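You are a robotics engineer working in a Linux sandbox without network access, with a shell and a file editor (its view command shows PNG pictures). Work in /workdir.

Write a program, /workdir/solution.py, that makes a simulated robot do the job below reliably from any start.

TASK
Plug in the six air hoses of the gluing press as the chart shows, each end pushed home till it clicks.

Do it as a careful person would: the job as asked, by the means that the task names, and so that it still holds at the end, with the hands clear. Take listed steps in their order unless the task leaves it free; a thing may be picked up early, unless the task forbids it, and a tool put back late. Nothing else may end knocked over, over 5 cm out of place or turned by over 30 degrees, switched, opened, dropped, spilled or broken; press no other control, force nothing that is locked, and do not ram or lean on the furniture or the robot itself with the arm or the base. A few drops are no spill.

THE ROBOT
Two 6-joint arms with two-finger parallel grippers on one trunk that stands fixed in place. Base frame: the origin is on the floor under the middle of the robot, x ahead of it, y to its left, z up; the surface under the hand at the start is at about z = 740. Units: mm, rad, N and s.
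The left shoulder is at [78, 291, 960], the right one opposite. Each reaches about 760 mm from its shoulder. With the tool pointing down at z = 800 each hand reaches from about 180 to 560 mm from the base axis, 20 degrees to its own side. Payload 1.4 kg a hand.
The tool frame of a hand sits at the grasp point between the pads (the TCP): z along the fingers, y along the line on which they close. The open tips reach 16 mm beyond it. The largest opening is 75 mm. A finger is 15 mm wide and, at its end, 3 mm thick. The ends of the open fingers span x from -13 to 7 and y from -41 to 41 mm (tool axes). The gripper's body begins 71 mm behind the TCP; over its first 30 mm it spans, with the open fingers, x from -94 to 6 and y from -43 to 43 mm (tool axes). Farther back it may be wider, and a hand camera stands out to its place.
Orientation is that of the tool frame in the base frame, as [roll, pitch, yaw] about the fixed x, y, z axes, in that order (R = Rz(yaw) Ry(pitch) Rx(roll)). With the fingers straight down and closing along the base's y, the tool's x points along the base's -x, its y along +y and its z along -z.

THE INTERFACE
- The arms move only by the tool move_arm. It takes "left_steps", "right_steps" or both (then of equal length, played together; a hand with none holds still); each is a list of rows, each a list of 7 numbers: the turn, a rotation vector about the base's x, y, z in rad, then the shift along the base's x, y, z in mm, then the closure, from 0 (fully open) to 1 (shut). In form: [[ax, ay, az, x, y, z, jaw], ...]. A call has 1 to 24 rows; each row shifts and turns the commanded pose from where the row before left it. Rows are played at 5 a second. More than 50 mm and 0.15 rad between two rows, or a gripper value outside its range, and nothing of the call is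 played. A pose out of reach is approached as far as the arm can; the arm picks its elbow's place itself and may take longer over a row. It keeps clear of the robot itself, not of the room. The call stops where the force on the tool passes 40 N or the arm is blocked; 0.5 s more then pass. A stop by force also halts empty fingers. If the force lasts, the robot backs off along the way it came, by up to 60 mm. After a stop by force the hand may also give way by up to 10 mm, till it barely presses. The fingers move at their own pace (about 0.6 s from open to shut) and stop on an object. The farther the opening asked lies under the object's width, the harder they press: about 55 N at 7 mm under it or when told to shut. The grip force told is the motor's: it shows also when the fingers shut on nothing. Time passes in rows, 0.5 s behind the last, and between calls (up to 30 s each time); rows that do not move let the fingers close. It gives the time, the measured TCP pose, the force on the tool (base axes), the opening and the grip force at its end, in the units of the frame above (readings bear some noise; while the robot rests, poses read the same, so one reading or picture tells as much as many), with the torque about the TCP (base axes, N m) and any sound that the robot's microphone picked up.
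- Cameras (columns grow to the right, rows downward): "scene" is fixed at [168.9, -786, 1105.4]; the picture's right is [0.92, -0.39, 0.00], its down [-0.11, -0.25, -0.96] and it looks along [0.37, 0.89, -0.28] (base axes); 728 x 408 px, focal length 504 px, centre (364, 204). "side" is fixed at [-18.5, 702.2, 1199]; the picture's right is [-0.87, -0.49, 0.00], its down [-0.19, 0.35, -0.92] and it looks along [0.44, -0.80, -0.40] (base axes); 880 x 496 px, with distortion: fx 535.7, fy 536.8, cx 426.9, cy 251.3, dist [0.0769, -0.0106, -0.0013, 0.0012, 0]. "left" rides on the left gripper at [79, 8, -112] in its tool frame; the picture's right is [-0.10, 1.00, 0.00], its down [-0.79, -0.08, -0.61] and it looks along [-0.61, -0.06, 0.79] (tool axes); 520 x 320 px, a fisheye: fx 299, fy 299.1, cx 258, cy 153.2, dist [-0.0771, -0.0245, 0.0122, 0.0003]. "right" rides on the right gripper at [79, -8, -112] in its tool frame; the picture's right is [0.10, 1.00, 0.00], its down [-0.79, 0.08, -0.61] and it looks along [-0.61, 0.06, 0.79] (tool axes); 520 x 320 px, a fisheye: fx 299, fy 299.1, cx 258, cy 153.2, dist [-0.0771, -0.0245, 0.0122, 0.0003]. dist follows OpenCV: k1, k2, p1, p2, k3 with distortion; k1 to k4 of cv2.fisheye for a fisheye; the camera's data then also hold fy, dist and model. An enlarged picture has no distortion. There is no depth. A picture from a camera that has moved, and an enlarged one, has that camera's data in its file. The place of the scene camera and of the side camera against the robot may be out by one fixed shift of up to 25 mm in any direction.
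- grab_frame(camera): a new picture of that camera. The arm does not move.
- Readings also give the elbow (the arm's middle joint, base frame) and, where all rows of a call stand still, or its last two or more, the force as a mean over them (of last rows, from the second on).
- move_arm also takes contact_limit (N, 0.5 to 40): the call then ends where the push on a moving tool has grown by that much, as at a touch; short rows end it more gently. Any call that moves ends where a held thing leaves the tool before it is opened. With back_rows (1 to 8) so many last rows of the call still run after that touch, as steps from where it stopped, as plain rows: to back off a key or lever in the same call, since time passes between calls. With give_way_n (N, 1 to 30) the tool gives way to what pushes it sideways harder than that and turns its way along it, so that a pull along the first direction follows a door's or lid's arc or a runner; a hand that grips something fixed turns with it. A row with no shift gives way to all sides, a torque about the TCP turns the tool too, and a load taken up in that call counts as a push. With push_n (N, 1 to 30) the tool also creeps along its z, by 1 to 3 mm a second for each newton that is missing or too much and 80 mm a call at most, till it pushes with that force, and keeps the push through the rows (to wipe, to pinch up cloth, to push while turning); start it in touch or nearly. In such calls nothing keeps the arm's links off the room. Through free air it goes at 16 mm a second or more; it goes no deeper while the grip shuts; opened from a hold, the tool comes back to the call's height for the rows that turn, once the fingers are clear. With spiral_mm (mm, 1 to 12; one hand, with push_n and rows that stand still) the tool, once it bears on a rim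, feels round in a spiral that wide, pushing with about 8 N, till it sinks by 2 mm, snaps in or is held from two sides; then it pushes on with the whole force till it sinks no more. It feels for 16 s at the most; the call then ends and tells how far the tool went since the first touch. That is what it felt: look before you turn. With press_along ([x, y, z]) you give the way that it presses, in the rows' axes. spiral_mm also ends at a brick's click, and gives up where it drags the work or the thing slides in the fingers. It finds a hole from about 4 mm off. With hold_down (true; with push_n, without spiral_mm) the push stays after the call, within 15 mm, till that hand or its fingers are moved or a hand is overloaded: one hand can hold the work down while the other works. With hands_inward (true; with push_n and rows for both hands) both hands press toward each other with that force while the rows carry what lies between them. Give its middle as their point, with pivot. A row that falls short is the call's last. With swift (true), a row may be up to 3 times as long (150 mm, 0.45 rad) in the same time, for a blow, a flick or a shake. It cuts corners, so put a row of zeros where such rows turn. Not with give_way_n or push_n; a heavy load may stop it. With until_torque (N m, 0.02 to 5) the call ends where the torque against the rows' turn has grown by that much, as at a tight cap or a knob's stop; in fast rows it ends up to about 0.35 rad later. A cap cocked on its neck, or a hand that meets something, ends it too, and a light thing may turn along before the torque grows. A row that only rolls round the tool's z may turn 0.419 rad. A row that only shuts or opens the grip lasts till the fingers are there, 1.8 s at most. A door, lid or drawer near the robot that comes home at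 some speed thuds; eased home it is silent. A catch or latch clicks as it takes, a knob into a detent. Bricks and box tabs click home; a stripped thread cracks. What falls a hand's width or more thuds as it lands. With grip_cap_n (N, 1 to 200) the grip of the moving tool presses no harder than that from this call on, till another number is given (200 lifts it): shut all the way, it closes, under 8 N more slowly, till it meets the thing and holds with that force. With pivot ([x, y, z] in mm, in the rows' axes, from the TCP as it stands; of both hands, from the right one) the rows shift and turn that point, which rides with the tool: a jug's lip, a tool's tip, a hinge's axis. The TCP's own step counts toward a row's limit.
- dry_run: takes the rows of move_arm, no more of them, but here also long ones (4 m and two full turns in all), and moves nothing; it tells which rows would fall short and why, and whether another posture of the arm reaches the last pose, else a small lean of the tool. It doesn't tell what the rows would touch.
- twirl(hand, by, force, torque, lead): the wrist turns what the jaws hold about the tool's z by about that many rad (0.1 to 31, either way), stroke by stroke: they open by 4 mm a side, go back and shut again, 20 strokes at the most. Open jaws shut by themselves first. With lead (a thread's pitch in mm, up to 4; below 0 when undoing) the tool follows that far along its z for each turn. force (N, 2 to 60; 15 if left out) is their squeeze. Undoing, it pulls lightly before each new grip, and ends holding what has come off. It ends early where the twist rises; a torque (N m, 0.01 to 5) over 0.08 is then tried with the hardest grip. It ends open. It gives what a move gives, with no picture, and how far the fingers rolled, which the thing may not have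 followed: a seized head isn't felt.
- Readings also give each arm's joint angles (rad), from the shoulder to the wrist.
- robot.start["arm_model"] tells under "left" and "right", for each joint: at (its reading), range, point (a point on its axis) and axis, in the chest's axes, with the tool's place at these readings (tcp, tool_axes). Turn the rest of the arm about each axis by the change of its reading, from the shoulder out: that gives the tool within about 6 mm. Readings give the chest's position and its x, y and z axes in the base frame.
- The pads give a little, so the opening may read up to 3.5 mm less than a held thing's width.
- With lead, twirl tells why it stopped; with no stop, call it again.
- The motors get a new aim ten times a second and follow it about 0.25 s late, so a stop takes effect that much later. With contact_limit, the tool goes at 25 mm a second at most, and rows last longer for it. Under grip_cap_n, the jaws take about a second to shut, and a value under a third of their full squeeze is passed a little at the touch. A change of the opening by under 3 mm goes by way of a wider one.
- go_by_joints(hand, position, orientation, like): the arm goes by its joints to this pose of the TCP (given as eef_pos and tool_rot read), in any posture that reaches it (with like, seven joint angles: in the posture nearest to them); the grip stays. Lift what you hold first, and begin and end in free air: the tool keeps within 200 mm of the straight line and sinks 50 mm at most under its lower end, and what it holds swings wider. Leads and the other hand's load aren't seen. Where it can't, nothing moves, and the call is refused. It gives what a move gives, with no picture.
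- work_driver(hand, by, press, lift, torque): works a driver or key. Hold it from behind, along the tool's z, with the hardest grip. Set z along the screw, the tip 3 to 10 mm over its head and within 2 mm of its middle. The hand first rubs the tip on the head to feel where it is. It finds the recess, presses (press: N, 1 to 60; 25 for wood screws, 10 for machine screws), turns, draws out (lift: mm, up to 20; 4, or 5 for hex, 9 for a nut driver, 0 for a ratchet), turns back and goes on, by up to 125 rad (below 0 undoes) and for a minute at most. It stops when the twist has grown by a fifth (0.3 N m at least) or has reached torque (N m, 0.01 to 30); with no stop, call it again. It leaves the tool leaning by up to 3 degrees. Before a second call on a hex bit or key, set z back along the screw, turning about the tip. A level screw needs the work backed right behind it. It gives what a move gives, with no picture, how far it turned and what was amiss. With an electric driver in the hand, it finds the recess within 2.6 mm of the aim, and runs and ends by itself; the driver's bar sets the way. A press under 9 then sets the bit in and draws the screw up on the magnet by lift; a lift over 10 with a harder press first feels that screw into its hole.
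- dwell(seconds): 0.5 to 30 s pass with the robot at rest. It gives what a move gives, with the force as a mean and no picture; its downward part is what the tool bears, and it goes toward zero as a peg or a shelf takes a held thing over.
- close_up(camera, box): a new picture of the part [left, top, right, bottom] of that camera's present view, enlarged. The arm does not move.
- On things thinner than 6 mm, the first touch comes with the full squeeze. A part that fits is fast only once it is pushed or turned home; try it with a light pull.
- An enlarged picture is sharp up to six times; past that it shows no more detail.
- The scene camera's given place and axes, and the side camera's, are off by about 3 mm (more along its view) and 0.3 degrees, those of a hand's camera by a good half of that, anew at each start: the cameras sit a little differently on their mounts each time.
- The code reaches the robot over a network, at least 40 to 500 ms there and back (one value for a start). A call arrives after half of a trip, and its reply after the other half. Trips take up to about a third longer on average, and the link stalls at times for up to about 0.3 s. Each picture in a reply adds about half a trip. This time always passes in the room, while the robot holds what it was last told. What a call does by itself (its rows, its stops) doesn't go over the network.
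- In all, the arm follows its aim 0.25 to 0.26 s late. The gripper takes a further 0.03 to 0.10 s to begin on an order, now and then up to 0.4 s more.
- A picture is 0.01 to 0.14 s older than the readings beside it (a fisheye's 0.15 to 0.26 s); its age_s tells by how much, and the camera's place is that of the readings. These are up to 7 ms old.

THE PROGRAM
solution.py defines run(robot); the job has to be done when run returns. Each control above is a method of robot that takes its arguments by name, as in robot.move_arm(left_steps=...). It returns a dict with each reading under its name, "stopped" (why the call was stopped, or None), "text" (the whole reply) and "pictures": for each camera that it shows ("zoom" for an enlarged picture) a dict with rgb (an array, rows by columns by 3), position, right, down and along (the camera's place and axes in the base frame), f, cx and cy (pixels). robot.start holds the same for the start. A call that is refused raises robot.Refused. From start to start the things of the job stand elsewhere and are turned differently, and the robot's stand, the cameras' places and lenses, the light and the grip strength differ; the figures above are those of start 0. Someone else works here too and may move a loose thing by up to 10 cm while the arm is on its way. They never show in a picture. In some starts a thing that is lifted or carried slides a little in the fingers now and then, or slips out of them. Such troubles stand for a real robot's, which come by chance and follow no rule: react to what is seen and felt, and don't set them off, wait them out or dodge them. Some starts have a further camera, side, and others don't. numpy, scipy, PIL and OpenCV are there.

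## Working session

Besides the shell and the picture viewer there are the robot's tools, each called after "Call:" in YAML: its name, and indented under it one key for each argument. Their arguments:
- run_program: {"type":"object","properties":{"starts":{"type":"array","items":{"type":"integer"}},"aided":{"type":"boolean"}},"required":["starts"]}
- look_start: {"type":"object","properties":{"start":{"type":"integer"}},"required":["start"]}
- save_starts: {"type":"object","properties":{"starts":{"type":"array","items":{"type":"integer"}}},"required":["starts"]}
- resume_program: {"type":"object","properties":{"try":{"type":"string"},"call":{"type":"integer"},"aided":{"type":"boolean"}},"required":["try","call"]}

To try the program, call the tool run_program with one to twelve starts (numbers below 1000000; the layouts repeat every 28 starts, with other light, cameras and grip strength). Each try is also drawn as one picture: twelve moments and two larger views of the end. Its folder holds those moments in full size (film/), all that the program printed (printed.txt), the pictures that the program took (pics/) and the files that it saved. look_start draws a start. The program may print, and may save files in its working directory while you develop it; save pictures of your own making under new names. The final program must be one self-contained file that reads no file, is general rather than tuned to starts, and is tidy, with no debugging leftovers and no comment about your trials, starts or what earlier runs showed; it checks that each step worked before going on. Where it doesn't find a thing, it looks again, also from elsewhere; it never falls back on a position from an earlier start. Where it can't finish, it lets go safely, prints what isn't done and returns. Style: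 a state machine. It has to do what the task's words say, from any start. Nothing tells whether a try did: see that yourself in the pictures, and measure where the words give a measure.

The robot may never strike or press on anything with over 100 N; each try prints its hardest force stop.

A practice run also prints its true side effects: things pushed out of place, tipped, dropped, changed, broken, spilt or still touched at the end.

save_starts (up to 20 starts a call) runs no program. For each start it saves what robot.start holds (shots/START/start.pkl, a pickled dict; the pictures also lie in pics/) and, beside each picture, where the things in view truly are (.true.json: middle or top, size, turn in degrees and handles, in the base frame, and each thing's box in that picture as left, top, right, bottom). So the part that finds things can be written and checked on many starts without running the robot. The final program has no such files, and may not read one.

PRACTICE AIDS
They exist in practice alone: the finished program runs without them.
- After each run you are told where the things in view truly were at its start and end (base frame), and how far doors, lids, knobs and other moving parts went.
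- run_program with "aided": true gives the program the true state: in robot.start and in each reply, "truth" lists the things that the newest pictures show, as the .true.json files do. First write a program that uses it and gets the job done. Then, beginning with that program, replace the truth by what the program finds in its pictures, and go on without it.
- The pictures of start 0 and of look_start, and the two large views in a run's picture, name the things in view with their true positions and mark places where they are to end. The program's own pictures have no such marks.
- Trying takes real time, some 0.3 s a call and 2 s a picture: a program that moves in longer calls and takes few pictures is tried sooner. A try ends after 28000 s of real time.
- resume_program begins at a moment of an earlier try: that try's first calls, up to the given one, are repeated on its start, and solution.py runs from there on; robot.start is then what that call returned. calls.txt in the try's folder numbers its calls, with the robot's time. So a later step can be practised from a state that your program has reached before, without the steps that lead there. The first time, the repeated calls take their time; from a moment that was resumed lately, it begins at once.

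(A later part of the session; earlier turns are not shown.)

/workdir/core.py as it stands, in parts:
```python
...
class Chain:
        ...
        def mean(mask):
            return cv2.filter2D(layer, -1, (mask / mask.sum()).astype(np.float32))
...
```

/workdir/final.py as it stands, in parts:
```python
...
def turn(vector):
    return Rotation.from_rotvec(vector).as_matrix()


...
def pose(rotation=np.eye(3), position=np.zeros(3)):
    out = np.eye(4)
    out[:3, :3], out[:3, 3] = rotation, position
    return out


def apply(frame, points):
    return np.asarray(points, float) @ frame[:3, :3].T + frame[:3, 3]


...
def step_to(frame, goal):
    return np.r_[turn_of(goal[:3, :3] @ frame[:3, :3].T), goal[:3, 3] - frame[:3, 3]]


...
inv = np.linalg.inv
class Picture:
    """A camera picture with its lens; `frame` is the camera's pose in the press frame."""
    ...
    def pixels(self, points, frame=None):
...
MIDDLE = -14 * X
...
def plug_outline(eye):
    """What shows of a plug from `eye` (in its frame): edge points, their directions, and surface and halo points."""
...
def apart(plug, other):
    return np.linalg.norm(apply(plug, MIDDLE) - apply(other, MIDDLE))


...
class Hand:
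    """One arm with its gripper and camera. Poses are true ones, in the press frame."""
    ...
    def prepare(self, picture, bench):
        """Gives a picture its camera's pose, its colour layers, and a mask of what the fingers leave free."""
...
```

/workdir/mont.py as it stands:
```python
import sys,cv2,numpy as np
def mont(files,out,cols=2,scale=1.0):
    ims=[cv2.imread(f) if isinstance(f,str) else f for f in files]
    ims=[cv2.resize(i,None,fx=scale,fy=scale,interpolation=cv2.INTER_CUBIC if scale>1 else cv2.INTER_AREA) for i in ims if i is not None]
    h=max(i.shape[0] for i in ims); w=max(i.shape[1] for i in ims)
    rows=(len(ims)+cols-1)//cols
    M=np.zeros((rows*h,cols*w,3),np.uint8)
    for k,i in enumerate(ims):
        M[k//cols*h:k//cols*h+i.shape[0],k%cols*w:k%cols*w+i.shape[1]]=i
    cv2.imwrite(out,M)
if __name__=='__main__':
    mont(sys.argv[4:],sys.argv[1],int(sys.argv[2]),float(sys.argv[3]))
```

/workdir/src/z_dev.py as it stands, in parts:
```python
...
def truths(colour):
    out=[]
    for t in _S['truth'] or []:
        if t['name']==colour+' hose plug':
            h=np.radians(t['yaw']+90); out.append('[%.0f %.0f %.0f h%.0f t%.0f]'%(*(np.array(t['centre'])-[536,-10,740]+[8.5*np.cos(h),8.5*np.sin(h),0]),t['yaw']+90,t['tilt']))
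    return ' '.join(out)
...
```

```bash
cd /workdir && cat > recs.py <<'EOF'
import pickle,glob,json,re,os,cv2,numpy as np,importlib,sys
from final import *
from mont import mont
np.set_printoptions(precision=1,suppress=True,linewidth=200)
def load(d):
    R=pickle.load(open(d+'/rec.pkl','rb')); files=sorted((f for f in glob.glob(d+'/pics/*.png') if not os.path.basename(f).startswith('000_')),key=lambda f:int(os.path.basename(f).split('_')[0]))
    P=[r for r in R if r['kind']=='pic']
    for r,f in zip(P,files): r['file']=f
    if len(P)!=len(files): print('count',d,len(P),len(files))
    return {r['n']:r for r in P if 'file' in r},[r for r in R if r['kind']=='fit']
def picture(r):
    j=json.load(open(r['file'][:-3]+'json')); j['rgb']=cv2.imread(r['file'])[:,:,::-1]
    p=Picture(j); h=Hand.__new__(Hand); h.gap=r['gap']; h.mount=r['mount']; h.offset=np.eye(4)
    h.survey=type('S',(),dict(tool=lambda s,h:r['tool']))(); p.bench=r['bench']
    return h.prepare(p,r['bench'])
def true_plugs(r,colour):
    out=[]
    for t in r['truth'] or []:
        if t['name']==colour+' hose plug':
            f=pose(turn(np.radians(t['yaw']+90)*Z)@turn(np.radians(90-t['tilt'])*Y),np.array(t['centre'])-[536,-10,740]); out.append(f@pose(position=8.5*X))
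    return out
def tile(p,frame,size=200,half=30,text='',gain=1.3,draw=True):
    c=p.pixels(apply(frame,MIDDLE)); sc=p.focal[0]/np.linalg.norm(frame[:3,3]-p.frame[:3,3]); k=size/(2*half*sc)
    M=np.float32([[k,0,size/2-k*c[0]],[0,k,size/2-k*c[1]]])
    src=np.clip(p.rgb[:,:,::-1]*gain,0,255).astype(np.uint8)
    if k<.7: src=cv2.GaussianBlur(src,None,.4/k)
    im=cv2.warpAffine(src,M,(size,size),flags=cv2.INTER_CUBIC)
    if draw:
        for u in (p.pixels(apply(frame,plug_outline(apply(inv(frame),p.frame[:3,3]))[0]))-c)*k+size/2: cv2.circle(im,(int(u[0]*16),int(u[1]*16)),10,(255,0,255),-1,cv2.LINE_AA,4)
    for i,t in enumerate(text.split('\n')): cv2.putText(im,t,(2,11+12*i),0,0.38,(0,255,255))
    return im
def view(r,scale=1,text=''):
    im=cv2.imread(r['file']); im=np.clip(im*min(2,125/np.median(im)),0,255).astype(np.uint8)[::-1,::-1].copy()
    cv2.putText(im,f"{r['n']} {r['state']} {r['port']} {text}",(2,14),0,.5,(0,255,255)); return cv2.resize(im,None,fx=scale,fy=scale,interpolation=cv2.INTER_AREA)
EOF
cat > t_held.py <<'EOF'
from recs import *
for d in sys.argv[1:]:
    P,F=load(d); print(d)
    for f in F:
        if f['state']!='line_up': continue
        r=P[f['n']]; fr=f['fit'][0]; T=true_plugs(r,f['colour'])
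        t=min(T,key=lambda t:apart(t,fr)) if T else None
        print(' ',f['n'],r['hand'][0],f['colour'][:5],'S' if P[f['n']-1]['sighted'] else '-','prior->fit',fr[:3,3]-f['prior'][:3,3],'true-fit',(t[:3,3]-fr[:3,3]) if T else '', 'tilt %.0f/%.0f'%(np.degrees(t[2,0]),np.degrees(fr[2,0])) if T else '',(np.array(f['fit'][1:])*100).round().astype(int),'held',apply(inv(r['tool']),fr[:3,3]))
EOF
python3 t_held.py runs/012_start31 runs/012_start45 | sed -E 's/  +/ /g'
```

```text
runs/012_start31
 24 l blue S prior->fit [ 0.7 -0.1 -3. ] true-fit [ 0. -1. -0.1] tilt 0/0 [149 61 32 55 11] held [-9.5 -0.1 23.7]
 33 l blue S prior->fit [ 0.7 -0.3 0.2] true-fit [-0.6 -1.1 2.1] tilt 0/1 [162 67 33 59 11] held [-10.1 -0.4 24.1]
 46 l blue S prior->fit [ 0.7 -0.1 -0.2] true-fit [-1.9 -0.5 1.1] tilt 0/1 [163 69 34 59 11] held [-10.5 -0.5 24.7]
 57 l blue S prior->fit [ 0.6 0. -0.1] true-fit [-3.4 0.1 1. ] tilt 0/2 [167 68 34 60 10] held [-10.9 -0.5 25.1]
 92 l blue S prior->fit [ 0.8 -0.3 -2. ] true-fit [ 0.3 -0.9 -1.6] tilt -1/1 [152 63 22 58 11] held [-11.3 -0.3 23.9]
 115 l blue S prior->fit [ 0.8 -0.3 -1.9] true-fit [ 1.9 -0.8 -0.8] tilt -2/-1 [145 52 27 57 11] held [-10.4 -0.3 23. ]
 123 l blue S prior->fit [ 0.9 -0. -0.2] true-fit [ 0.2 -0.6 -0.3] tilt -1/-0 [152 53 29 59 11] held [-11. -0.3 23.8]
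 133 l blue S prior->fit [ 0.8 -0. -0.1] true-fit [-0. -0.3 0.4] tilt -1/1 [157 55 32 61 12] held [-11.6 -0.4 24.4]
 162 r black S prior->fit [ 0.1 -0.7 -0.3] true-fit [-0.1 -0.9 -0.7] tilt 0/0 [121 41 29 55 50] held [-11.5 -0.7 21.9]
 187 r black S prior->fit [ 0.5 -0.7 -4.9] true-fit [-0.3 -0.2 -0.5] tilt -1/-1 [111 18 22 51 14] held [-7.6 -0.8 24.6]
 218 r green S prior->fit [ 0.4 -0.5 -0.4] true-fit [ 0.2 -0.5 -0.7] tilt -1/-1 [145 49 29 55 6] held [-11.6 -0.5 22.1]
 243 r white S prior->fit [ 0.8 -0.5 -0.4] true-fit [178 72 31 66 6] held [-11.8 -0.5 22.3]
 253 r white S prior->fit [ 0.6 -0. -0.2] true-fit [184 82 31 66 7] held [-12.1 -0.5 22.9]
 294 r red S prior->fit [ 0.5 -0.6 -0.6] true-fit [-1. -1.2 0.4] tilt 0/0 [161 72 34 58 14] held [-10.5 -0.5 21.5]
 303 r red S prior->fit [0.3 0.4 0.1] true-fit [-2.3 -1.1 0.3] tilt 0/1 [165 69 35 60 14] held [-10.8 -0.2 21.6]
 334 l red S prior->fit [ 0.6 -0. -2.6] true-fit [-0.9 -0.9 0.6] tilt -1/-0 [163 76 30 59 13] held [-11.5 0. 24.9]
 343 l red S prior->fit [ 0.6 -0. -0.1] true-fit [-1.6 -0.7 1.6] tilt -1/-0 [170 79 33 61 15] held [-12. -0. 25.4]
 386 l yello S prior->fit [ 0.7 -0.5 -3.5] true-fit [ 2. -0.6 1.1] tilt -1/-4 [168 75 63 56 20] held [-10. -0.5 24.8]
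 443 r white S prior->fit [ 0.3 -0.5 0.9] true-fit [151 77 32 54 14] held [-11.5 -0.6 20.4]
 453 r white S prior->fit [ 0.3 -0.1 0.3] true-fit [145 72 33 50 10] held [-11.9 -0.7 20.3]
 463 r white S prior->fit [-0.1 0.2 -0.2] true-fit [149 74 35 53 14] held [-11.7 -0.5 20.4]
 473 r white S prior->fit [0.3 0.2 0.5] true-fit [147 74 34 51 11] held [-12.2 -0.3 20.2]
runs/012_start45
 24 l blue S prior->fit [ 0.6 -2.3 -2.5] true-fit [-0.3 -0.1 -0.3] tilt 0/1 [147 54 25 58 9] held [-10. -2.3 23.5]
 47 l blue S prior->fit [ 0.6 -2.3 -2.4] true-fit [-2. -0.2 -0.3] tilt 0/2 [158 68 26 59 11] held [-10.5 -2.3 23.7]
 73 r black S prior->fit [ 0.1 -2.2 -2.1] true-fit [-1.2 0.4 0.6] tilt -1/-1 [113 47 28 52 54] held [-11.1 -2.2 23.9]
 100 r black S prior->fit [ 0.3 -1.5 -1.3] true-fit [ 0.3 -1.2 -0.2] tilt -1/-2 [123 53 19 52 30] held [-11.6 -1.5 23.3]
 118 r black S prior->fit [ 0. -0.3 0.6] true-fit [-0.9 -0.7 1.8] tilt 4/-2 [121 70 31 50 57] held [-12. -1.8 22.8]
 137 r black S prior->fit [0.1 0.1 1.7] true-fit [-1.4 -1.2 -0.1] tilt 4/3 [122 67 27 52 55] held [-13.2 -1.7 21.6]
 157 r black S prior->fit [-0.1 0.1 0.2] true-fit [-1.8 -1.6 -0.6] tilt 4/3 [121 55 29 51 41] held [-13.2 -1.6 21.3]
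 192 r black S prior->fit [ 0.2 -1.8 -1.4] true-fit [-4.9 -0.8 1.1] tilt 0/2 [116 64 34 47 49] held [-9.9 -1.8 22. ]
 221 l green S prior->fit [ 0.4 -2.2 -4. ] true-fit [-3.3 -1.1 -0.1] tilt -2/-1 [141 53 26 55 9] held [-9.1 -2.2 24.8]
 249 r white S prior->fit [ 0.5 -2.2 -1.5] true-fit [164 37 30 68 4] held [-11. -2.2 23.1]
 289 r red S prior->fit [ 0.3 -1.9 -1.2] true-fit [ 0. -1.1 -0. ] tilt 1/1 [158 67 30 58 11] held [-11.3 -1.9 23. ]
 316 l red S prior->fit [ 0.5 -2.7 -2.2] true-fit [ 0.7 0.3 -0. ] tilt -1/-1 [151 83 29 52 14] held [-10.1 -2.6 23.3]
 358 l yello S prior->fit [ 0.4 -2.1 -4.7] true-fit [0.3 0.3 2.2] tilt 0/-4 [167 82 66 54 20] held [-9.5 -2.2 26. ]
 415 r white S prior->fit [ 1. -2. -0.8] true-fit [146 40 24 59 4] held [-10.7 -2. 22. ]
 424 r white S prior->fit [ 1. -0.1 -0.4] true-fit [151 40 28 61 5] held [-11.2 -2.1 22.9]
 453 l green S prior->fit [ 0.4 -2.5 -3.3] true-fit [-2.3 -0.1 -0.1] tilt -1/1 [154 80 28 55 11] held [-9.9 -2.4 24.5]
```

```bash
cd /workdir && cat > t_conv.py <<'EOF'
from recs import *
np.set_printoptions(precision=2)
for d in sys.argv[1:]:
    P,F=load(d); out={'left':[],'right':[]}; mv=[]
    for f in F:
        if f['state']!='line_up': continue
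        z=picture(P[f['n']]); w=picture(P[f['n']-1])
        mv.append(np.linalg.norm(step_to(w.told,z.told)[3:]))
        v,u=np.mgrid[0:520,0:520]; D=np.dstack([(u-z.centre[0])/z.focal[0],(v-z.centre[1])/z.focal[1],np.ones(u.shape)])
        W=cv2.remap(w.rgb,w.pixels(D,np.eye(4)).astype(np.float32),None,cv2.INTER_CUBIC); k=z.focal[0]/w.focal[0]
        a=cv2.GaussianBlur(z.rgb.mean(2),None,k*.9); b=W.mean(2); m=np.zeros((520,520),np.uint8); m[130:400,100:420]=1
        try: M=cv2.findTransformECC(a,b,np.eye(2,3,dtype=np.float32),cv2.MOTION_TRANSLATION,(3,50,1e-5),m,1)[1]; out[P[f['n']]['hand']].append(M[:,2]/k)
        except cv2.error: pass
    print(d,{h:(np.median(o,0),np.std(o,0)) for h,o in out.items()},'moved between',np.array(mv))
EOF
python3 t_conv.py runs/012_start*; cat runs/012_start31/pics/$(ls runs/012_start31/pics | grep left.json | sed -n 3p)
```

```text
runs/012_start28 {'left': (array([-0.66, -0.55]), array([0.13, 0.13])), 'right': (array([-0.84, -0.48]), array([0.21, 0.31]))} moved between [0.1  0.1  0.   0.1  0.   0.   0.1  0.17 0.1  0.1  0.14 0.92]
runs/012_start31 {'left': (array([-0.77, -0.41]), array([0.15, 0.23])), 'right': (array([-0.85, -0.36]), array([0.13, 0.34]))} moved between [0.   0.3  0.14 0.1  0.1  0.1  0.   0.   0.1  0.1  0.42 0.   0.   0.14 0.54 0.1  0.14 0.14 0.1  0.   0.24 0.  ]
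runs/012_start38 {'left': (array([-0.47, -0.43]), array([0.12, 0.32])), 'right': (array([-0.8 , -0.57]), array([0.23, 0.57]))} moved between [0.   0.1  0.   0.1  0.1  0.   0.1  0.1  0.14 0.1  0.14 0.   0.   0.14 0.1  0.1  0.17 0.24 0.24 0.   0.  ]
runs/012_start45 {'left': (array([-0.64, -0.53]), array([0.1 , 0.37])), 'right': (array([-0.82, -0.66]), array([0.16, 0.48]))} moved between [0.   0.   0.   0.   0.   0.   0.   0.   0.17 0.1  0.   0.73 0.   0.14 0.   0.  ]
{"position": [229.8, 83.8, 1028.7], "right": [0.0336, 0.9994, 0.011], "down": [0.7521, -0.0325, 0.6583], "along": [0.6582, -0.0138, -0.7527], "f": 299.0, "cx": 258.0, "cy": 153.2, "fy": 299.1, "dist": [-0.0771, -0.0245, 0.0122, 0.0003], "model": "fisheye", "age_s": 0.2}
```

```bash
cd /workdir && for s in 31 45; do grep -E '^  found .* yellow' runs/012_start$s/log.txt | head -9| cut -c1-200; done; awk '/^FIND_PLUG left clamp open green try 1/{p=1} /try 4/{if(p)exit} p' runs/012_start31/log.txt | grep -v look | sed -E 's/  +/ /g' | cut -c1-190; echo; awk '/^FIND_PLUG right clamp shut yellow try 1/{p=1} /FIND_PLUG left clamp open green try 2/{exit} p' runs/012_start38/log.txt | grep -E '^[A-Z]|stopped|found|fit' | grep -v 'as much' | sed -E 's/  +/ /g' | cut -c1-230
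```

```text
  found 3 yellow (-49.6 290.7 7.0 h-21 p0) (-122.1 -186.2 7.0 h-75 p0) [-30 341 7 h-22 t90] [-50 291 7 h-22 t90]
  found 5 yellow (-50.4 290.6 7.0 h-24 p0) (-30.3 340.3 7.0 h-23 p0) (-51.7 351.6 7.0 h5 p0) [-30 341 7 h-22 t90] [-50 291 7 h-22 t90]
  found 8 yellow (-31.5 343.4 7.0 h-24 p0) (-52.0 293.4 7.0 h-24 p0) (-65.6 305.3 7.0 h20 p0) [-30 341 7 h-22 t90] [-50 291 7 h-22 t90]
  found 10 yellow (-66.2 307.3 7.0 h127 p0) (-36.4 335.2 7.0 h-78 p0) (-55.6 50.4 7.0 h-123 p0) [-30 341 7 h-22 t90] [-50 291 7 h-22 t90]
  found 360 yellow (-49.1 291.3 7.0 h-22 p0) (-28.9 340.9 7.0 h-23 p0) [-30 341 7 h-22 t90] [-50 291 7 h-22 t90]
  found 375 yellow (-79.8 260.7 7.0 h45 p0) (-132.3 -37.6 7.0 h-36 p0) [-81 261 7 h46 t90] [-129 -44 7 h-33 t90]
  found 403 yellow (25.1 -59.4 7.0 h-1 p0) (-106.8 -107.8 7.0 h-31 p0) (-89.1 -33.5 7.0 h-37 p0) (-158.2 51.2 7.0 h-34 p0) (-157.2 50.4 7.0 h104 p0) [-3 -57 32 h-1 t89] [-106 -109 7 h-30 t90]
  found 408 yellow (20.1 -55.7 7.0 h-0 p0) (-105.9 -108.5 7.0 h-30 p0) (5.4 -58.6 7.0 h-18 p0) (-198.7 64.0 7.0 h179 p0) [-3 -57 32 h-1 t89] [-106 -109 7 h-30 t90]
  found 412 yellow (18.8 -56.5 7.0 h0 p0) (-105.6 -108.9 7.0 h-30 p0) [-3 -57 32 h-1 t89] [-106 -109 7 h-30 t90]
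  found 3 yellow (-142.0 282.0 7.0 h-20 p0) (-124.2 332.7 7.0 h-20 p0) [-123 335 7 h-20 t90] [-142 284 7 h-20 t90]
  found 5 yellow (-123.8 334.2 7.0 h-21 p0) (-141.8 284.0 7.0 h-20 p0) [-123 335 7 h-20 t90] [-142 284 7 h-20 t90]
  found 8 yellow (-139.4 286.7 7.0 h-24 p0) (-119.8 336.4 7.0 h-27 p0) [-123 335 7 h-20 t90] [-142 284 7 h-20 t90]
  found 332 yellow (-142.2 285.7 7.0 h-20 p0) (-123.3 336.0 7.0 h-21 p0) (-179.4 355.3 7.0 h152 p0) [-123 335 7 h-20 t90] [-142 284 7 h-20 t90]
  found 347 yellow (-133.9 317.9 7.0 h69 p0) (-130.6 -20.2 7.0 h131 p0) (-152.2 -2.3 7.0 h-61 p0) (-149.9 279.7 7.0 h-114 p0) [-135 319 7 h69 t90] [-113 -39 9 h-44 t76]
  found 375 yellow (24.9 -62.2 7.0 h-2 p0) (-65.8 -53.6 7.0 h12 p0) (-124.9 -59.7 7.0 h-5 p0) (-145.4 -9.4 7.0 h-23 p0) [-2 -57 32 h-1 t90] [-66 -54 7 h7 t86]
  found 380 yellow (19.8 -55.5 7.0 h0 p0) (-65.2 -53.4 7.0 h9 p0) (-160.5 1.8 7.0 h139 p0) [-2 -57 32 h-1 t90] [-66 -54 7 h7 t86]
  found 384 yellow (19.9 -56.3 7.0 h-0 p0) (-64.7 -53.1 7.0 h11 p0) [-2 -57 32 h-1 t90] [-66 -54 7 h7 t86]
  found 388 yellow (19.5 -56.3 7.0 h1 p0) (-90.0 -57.5 7.0 h-171 p0) [-2 -57 32 h-1 t90] [-66 -54 7 h7 t86]
FIND_PLUG left clamp open green try 1 t=562 n=479 
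 480 566s r 15 [ 1. 37.3 2.9 -235.1 -380.1 104.1] at [-251.3 -402.3 222. ] F [ 0. 0.8 -0.1] gap 26.4 
 481 569s l 12 [ 2.6 7.3 -0.4 80.2 -323.2 -34. ] at [-168. 65. 184.3] F [-0.1 0.8 0.8] gap 74.8 
 found 482 green [-34 53 7 h229 t90] [-2 19 32 h0 t90]
 483 571s l 3 [ 0.7 0.1 0.3 -30.7 -3.5 -0.1] at [-201.1 61.5 184.3] F [ 2.6 -0.7 0.6] gap 74.8 
 found 484 green (-21.8 61.6 7.0 h-6 p0) [-34 53 7 h229 t90] [-2 19 32 h0 t90]
PLAN left clamp open green try 1 t=571 n=484 
HOVER left clamp open green try 1 t=571 n=484 
 485 575s l 8 [ -2.7 -35. -7. 137.9 4.5 -128.4] at [-67. 63.2 68.6] F [-0.2 -0.4 0.6] gap 26.2 
 fit 487 green (-21.8 61.6 7.0 h-6 p0) -> (-20.6 61.8 7.0 h-7 p0) [95 51 67 26 33] [-34 53 7 h229 t90] [-2 19 32 h0 t90]
CHOOSE_END left clamp open green try 1 t=575 n=487 
FIND_PLUG left clamp open green try 2 t=575 n=487 
 488 578s l 7 [ 2.4 34. 6.6 -103. -0.9 125.5] at [-168.9 62.8 183.9] F [-2.3 2. -0.7] gap 74.6 
 found 489 green [-34 53 7 h229 t90] [-2 19 32 h0 t90]
 490 580s l 3 [ -0.1 1. 0.3 -32.7 -4.2 0.5] at [-201.3 61.7 184.6] F [ 2. -1.5 0.4] gap 74.6 
 found 491 green (-20.7 64.2 7.0 h46 p0) [-34 53 7 h229 t90] [-2 19 32 h0 t90]
PLAN left clamp open green try 2 t=580 n=491 
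HOVER left clamp open green try 2 t=580 n=491 
 492 584s l 11 [ 16.9 -32.5 44. 154.6 -25.4 -126.8] at [-48.3 30.5 62.9] F [-2. 2.6 -0.2] gap 25.6 
 fit 494 green (-20.7 64.2 7.0 h46 p0) -> (-21.8 64.2 7.0 h49 p0) [137 86 56 40 28] [-34 53 7 h229 t90] [-2 19 32 h0 t90]
PICK_UP left clamp open green try 2 t=584 n=494 
 495 586s l 2 [ 0.8 -0.4 2.6 9.3 18. -36.3] at [-41.5 43.2 30.2] F [-2.1 -7. 10. ] gap 25.7 
 496 587s l 1 [ 0.1 -0.3 0.4 3.8 2.9 -7.1] at [-41. 44.2 27.3] F [-9.3 -3. 15.5] gap 25.2 
 497 587s l 1 [-0.2 -0.5 0.6 3.4 1.9 -4.3] at [-40.1 45.9 24.9] F [-8.4 -7.3 20.1] gap 24.9 
 498 589s l 9 [ 0. 0. 0. 0. 0. -18.] at [-41.8 43.5 28.7] F [-3.2 -2.2 7.6] gap 25.3 stopped in row 4 (left hand): the force on the tool changed by as much as was asked; the c
 499 590s l 1 [0. 0. 0. 0. 0. 0.] at [-47.7 46.2 27.8] F [-1.5 -3.1 6.4] gap 0.6 
 500 591s l 1 [0. 0. 0. 0. 0. 0.] at [-42.9 42.6 28.2] F [-4.4 0.1 5.3] gap 25.2 
 501 592s l 2 [ 0.1 -0. 0.1 -10. -11.9 54.5] at [-49.4 32.6 74.2] F [-1.9 1.5 -0.4] gap 25.9 
CHOOSE_END left clamp open green try 2 t=592 n=501 
FIND_PLUG left clamp open green try 3 t=592 n=501 
 502 595s l 10 [ -19.1 31.4 -45.2 -121.4 27.8 115.4] at [-171.7 64.1 187.4] F [-3.4 1.9 -0.9] gap 74.5 
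 found 503 green [-22 41 7 h232 t90] [-2 18 32 h2 t91]
 504 597s l 3 [ 0.3 0.5 -1. -30.3 -5.5 -3.3] at [-199.9 61.2 184.7] F [ 2.1 -2.3 0.1] gap 74.5 
 found 505 green (-10.3 51.5 7.0 h53 p0) [-22 41 7 h232 t90] [-2 18 32 h2 t91]
PLAN left clamp open green try 3 t=597 n=505 
PLAN_RELAY left clamp open green try 3 t=597 n=505 
 506 600s l 4 [ 0.1 -0.2 0.5 -39.9 -8.7 0.7] at [-239.3 51.2 184.8] F [-1.8 2.5 -0.9] gap 74.5 
CHOOSE_END left clamp open green try 3 t=600 n=507 

FIND_PLUG right clamp shut yellow try 1 t=433 n=320 
 found 323 yellow (-121.3 300.4 7.0 h50 p0) (-150.9 344.6 7.0 h44 p0) [-153 345 7 h43 t90] [-122 300 7 h49 t90]
PLAN right clamp shut yellow try 1 t=440 n=323 
PLAN_RELAY right clamp shut yellow try 1 t=440 n=323 
HOVER right clamp shut yellow try 1 t=445 n=325 
 fit 328 yellow (-121.3 300.4 7.0 h50 p0) -> (-122.1 299.9 7.0 h49 p0) [182 91 69 53 7] [-153 345 7 h43 t90] [-122 300 7 h49 t90]
PICK_UP right clamp shut yellow try 1 t=450 n=328 
RELAY right clamp shut yellow try 1 t=456 n=332 (-118.0 -44.0 7.0 h-0 p0)
CHOOSE_END right clamp shut yellow try 1 t=464 n=336 
FIND_PLUG valve 5 yellow try 1 t=464 n=336 
 found 338 yellow (-159.1 342.7 7.0 h78 p0) (-119.2 -51.6 7.0 h-38 p0) (-139.5 -33.5 7.0 h-62 p0) (-230.6 173.3 7.0 h-122 p0) [-161 342 7 h78 t90] [-119 -56 8 h-44 t85]
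PLAN valve 5 yellow try 1 t=468 n=338 
HOVER valve 5 yellow try 1 t=468 n=338 
 fit 341 yellow (-159.1 342.7 7.0 h78 p0) -> (-159.8 341.2 7.0 h78 p0) [183 90 70 54 8] [-161 342 7 h78 t90] [-119 -56 8 h-44 t85]
PICK_UP valve 5 yellow try 1 t=474 n=341 
CARRY valve 5 yellow try 1 t=480 n=345 
LINE_UP valve 5 yellow try 1 t=485 n=346 
 fit 349 yellow (-24.2 -56.1 26.5 h-1 p-1) -> (-23.9 -55.3 22.1 h-1 p-5) [175 82 70 57 22] [-26 -55 23 h0 t89] [-95 -77 7 h-49 t90]
PUSH valve 5 yellow try 1 t=490 n=352 
CHOOSE_END valve 5 yellow try 1 t=504 n=364 
FIND_PLUG right clamp shut yellow try 2 t=504 n=364 
 found 366 yellow (-90.3 -79.2 7.0 h-45 p0) [-2 -57 32 h0 t89] [-91 -80 7 h-44 t90]
PLAN right clamp shut yellow try 2 t=506 n=366 
HOVER right clamp shut yellow try 2 t=513 n=367 
 fit 370 yellow (-90.3 -79.2 7.0 h-45 p0) -> (-88.1 -79.0 7.0 h-44 p0) [184 92 68 54 6] [-2 -57 32 h0 t89] [-91 -80 7 h-44 t90]
PICK_UP right clamp shut yellow try 2 t=516 n=370 
CARRY right clamp shut yellow try 2 t=523 n=374 
 375 525s r 15 [ 2.2 2.9 43.2 38. -231.3 30.6] at [ -89.1 -162.5 82.7] F [-2.3 -2.2 0.4] gap 0.0 stopped in row 9 (right hand): the held thing left the tool; the commanded pose is now the
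LINE_UP right clamp shut yellow try 2 t=525 n=375 
CHOOSE_END right clamp shut yellow try 2 t=528 n=377 
FIND_PLUG right clamp shut yellow try 3 t=528 n=377 
 found 379 yellow (-94.9 -108.1 7.0 h-56 p0) (-122.4 2.6 7.0 h90 p0) (-170.8 87.3 7.0 h-167 p0) (-117.9 7.1 7.0 h140 p0) [-2 -57 32 h0 t89] [-99 -111 9 h-65 t75]
PLAN right clamp shut yellow try 3 t=530 n=379 
HOVER right clamp shut yellow try 3 t=530 n=379 
 fit 382 yellow (-94.9 -108.1 7.0 h-56 p0) -> (-95.8 -109.4 7.0 h-46 p0) [145 79 90 35 13] [-2 -57 32 h0 t89] [-99 -111 9 h-65 t75]
PICK_UP right clamp shut yellow try 3 t=536 n=382 
CARRY right clamp shut yellow try 3 t=542 n=386 
LINE_UP right clamp shut yellow try 3 t=546 n=387 
 fit 390 yellow (-23.9 -292.6 30.5 h0 p-0) -> (-24.7 -291.1 31.0 h3 p-14) [168 80 80 55 14] [-2 -57 32 h0 t89] [-21 -294 33 h-13 t79]
PUSH right clamp shut yellow try 3 t=552 n=394 
CHOOSE_END right clamp shut yellow try 3 t=567 n=407 
FIND_PLUG valve 4 white try 1 t=567 n=407 
 found 409 white (-136.3 -239.5 7.0 h31 p0) (-19.8 -252.8 7.0 h172 p0) 
PLAN valve 4 white try 1 t=570 n=409 
HOVER valve 4 white try 1 t=570 n=409 
 fit 412 white (-136.3 -239.5 7.0 h31 p0) -> (-136.0 -240.2 7.0 h29 p0) [176 82 58 59 23] 
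PICK_UP valve 4 white try 1 t=574 n=412 
CARRY valve 4 white try 1 t=580 n=416 
LINE_UP valve 4 white try 1 t=584 n=417 
 fit 420 white (-26.7 -20.2 28.2 h-0 p-0) -> (-26.0 -20.0 29.2 h-1 p1) [155 78 23 57 15] 
PUSH valve 4 white try 1 t=590 n=424 
CHOOSE_END valve 4 white try 1 t=601 n=433 
FIND_PLUG left clamp open green try 1 t=601 n=433 
 found 436 green (-57.8 83.7 7.0 h15 p0) [-59 84 7 h15 t90] [-2 19 32 h0 t90]
PLAN left clamp open green try 1 t=608 n=436 
HOVER left clamp open green try 1 t=608 n=436 
 fit 439 green (-57.8 83.7 7.0 h15 p0) -> (-57.3 84.5 7.0 h15 p0) [139 50 53 45 4] [-59 84 7 h15 t90] [-2 19 32 h0 t90]
PICK_UP left clamp open green try 1 t=612 n=439 
CARRY left clamp open green try 1 t=618 n=443 
 444 621s l 14 [ 1.5 1.1 -15.1 18.1 220.2 32.2] at [-60.9 116. 86.4] F [ 1.4 -5.5 -7.2] gap 14.4 stopped in row 10 (left hand): the force on the tool passed its limit at 54 N (the reading
LINE_UP left clamp open green try 1 t=621 n=444 
 445 624s l 6 [ 20. 0.9 1. 17.8 181.3 -45.8] at [-54.3 131.3 75.8] F [ 1.1 -8.3 -5.7] gap 14.4 stopped in row 5 (left hand): the force on the tool passed its limit at 53 N (the readings
 fit 447 green (-36.1 118.3 68.9 h-11 p2) -> (-35.4 118.5 67.1 h-9 p1) [149 41 29 60 9] [-33 117 64 h-10 t91] [-2 19 32 h0 t90]
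PUSH left clamp open green try 1 t=630 n=451 
LINE_UP left clamp open green try 1 t=634 n=454 
 455 635s l 2 [ 7.6 -0.2 5.8 0.8 33.7 2. ] at [-48.2 248.9 41.1] F [-1.3 -3.8 1.8] gap 13.1 stopped in row 2 (left hand): the force on the tool passed its limit at 42 N (the readings
 fit 457 green (-24.2 244.8 33.0 h-7 p-0) -> (-24.1 245.8 39.8 h-7 p10) [141 72 76 41 10] [-22 246 37 h1 t108] [-2 19 32 h0 t90]
 459 639s l 2 [ 8.6 -0.8 6.8 3.2 39.7 2.5] at [-45.6 245.7 32.6] F [ 0.5 -2.5 0.9] gap 13.0 stopped in row 2 (left hand): the force on the tool passed its limit at 47 N (the readings
 461 641s l 2 [ 9.1 -1.5 7. 4.8 39.8 5.3] at [-46.6 244.5 29.2] F [-2.3 -2.9 1.4] gap 13.0 stopped in row 2 (left hand): the arm was blocked (hand on something outside); the command
PUSH left clamp open green try 1 t=641 n=461 
LINE_UP left clamp open green try 1 t=645 n=464 
 fit 467 green (-28.8 248.5 29.6 h-7 p-1) -> (-28.4 248.5 29.1 h-7 p7) [139 73 81 39 19] [-26 248 28 h1 t107] [-2 19 32 h0 t90]
 471 653s l 2 [ 8.5 -3.4 6.7 10.8 36.8 9.8] at [-54.4 248.5 21.5] F [-3.4 -6.3 3. ] gap 12.8 stopped in row 2 (left hand): the arm was blocked; the commanded pose is now the measured 
PUSH left clamp open green try 1 t=653 n=471 
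LINE_UP left clamp open green try 1 t=656 n=474 
 fit 477 green (-26.3 312.5 28.6 h2 p-1) -> (-26.4 312.2 29.2 h1 p10) [139 69 76 40 12] [-24 315 27 h11 t108] [-2 19 32 h0 t90]
PUSH left clamp open green try 1 t=661 n=480 
RELAY left clamp open green try 1 t=665 n=483 (-110.0 295.0 7.0 h-0 p0)
CHOOSE_END left clamp open green try 1 t=671 n=487 
```

```bash
cd /workdir && cat > v_find.py <<'EOF'
from recs import *
d=sys.argv[1]; P,F=load(d); lo,hi=(int(v) for v in sys.argv[2:4]) if len(sys.argv)>3 else (0,9999)
ims=[view(r,float(os.environ.get('S',.8))) for n,r in P.items() if lo<=n<=hi and not r['zoom'] and r['state'] in os.environ.get('ST','find_plug plan_relay inspect').split()]
mont(ims[::int(os.environ.get('E',1))][:16],'tmp/a.png',4,1)
EOF
python3 v_find.py runs/012_start38 200 520
```

```text
(no output)
```

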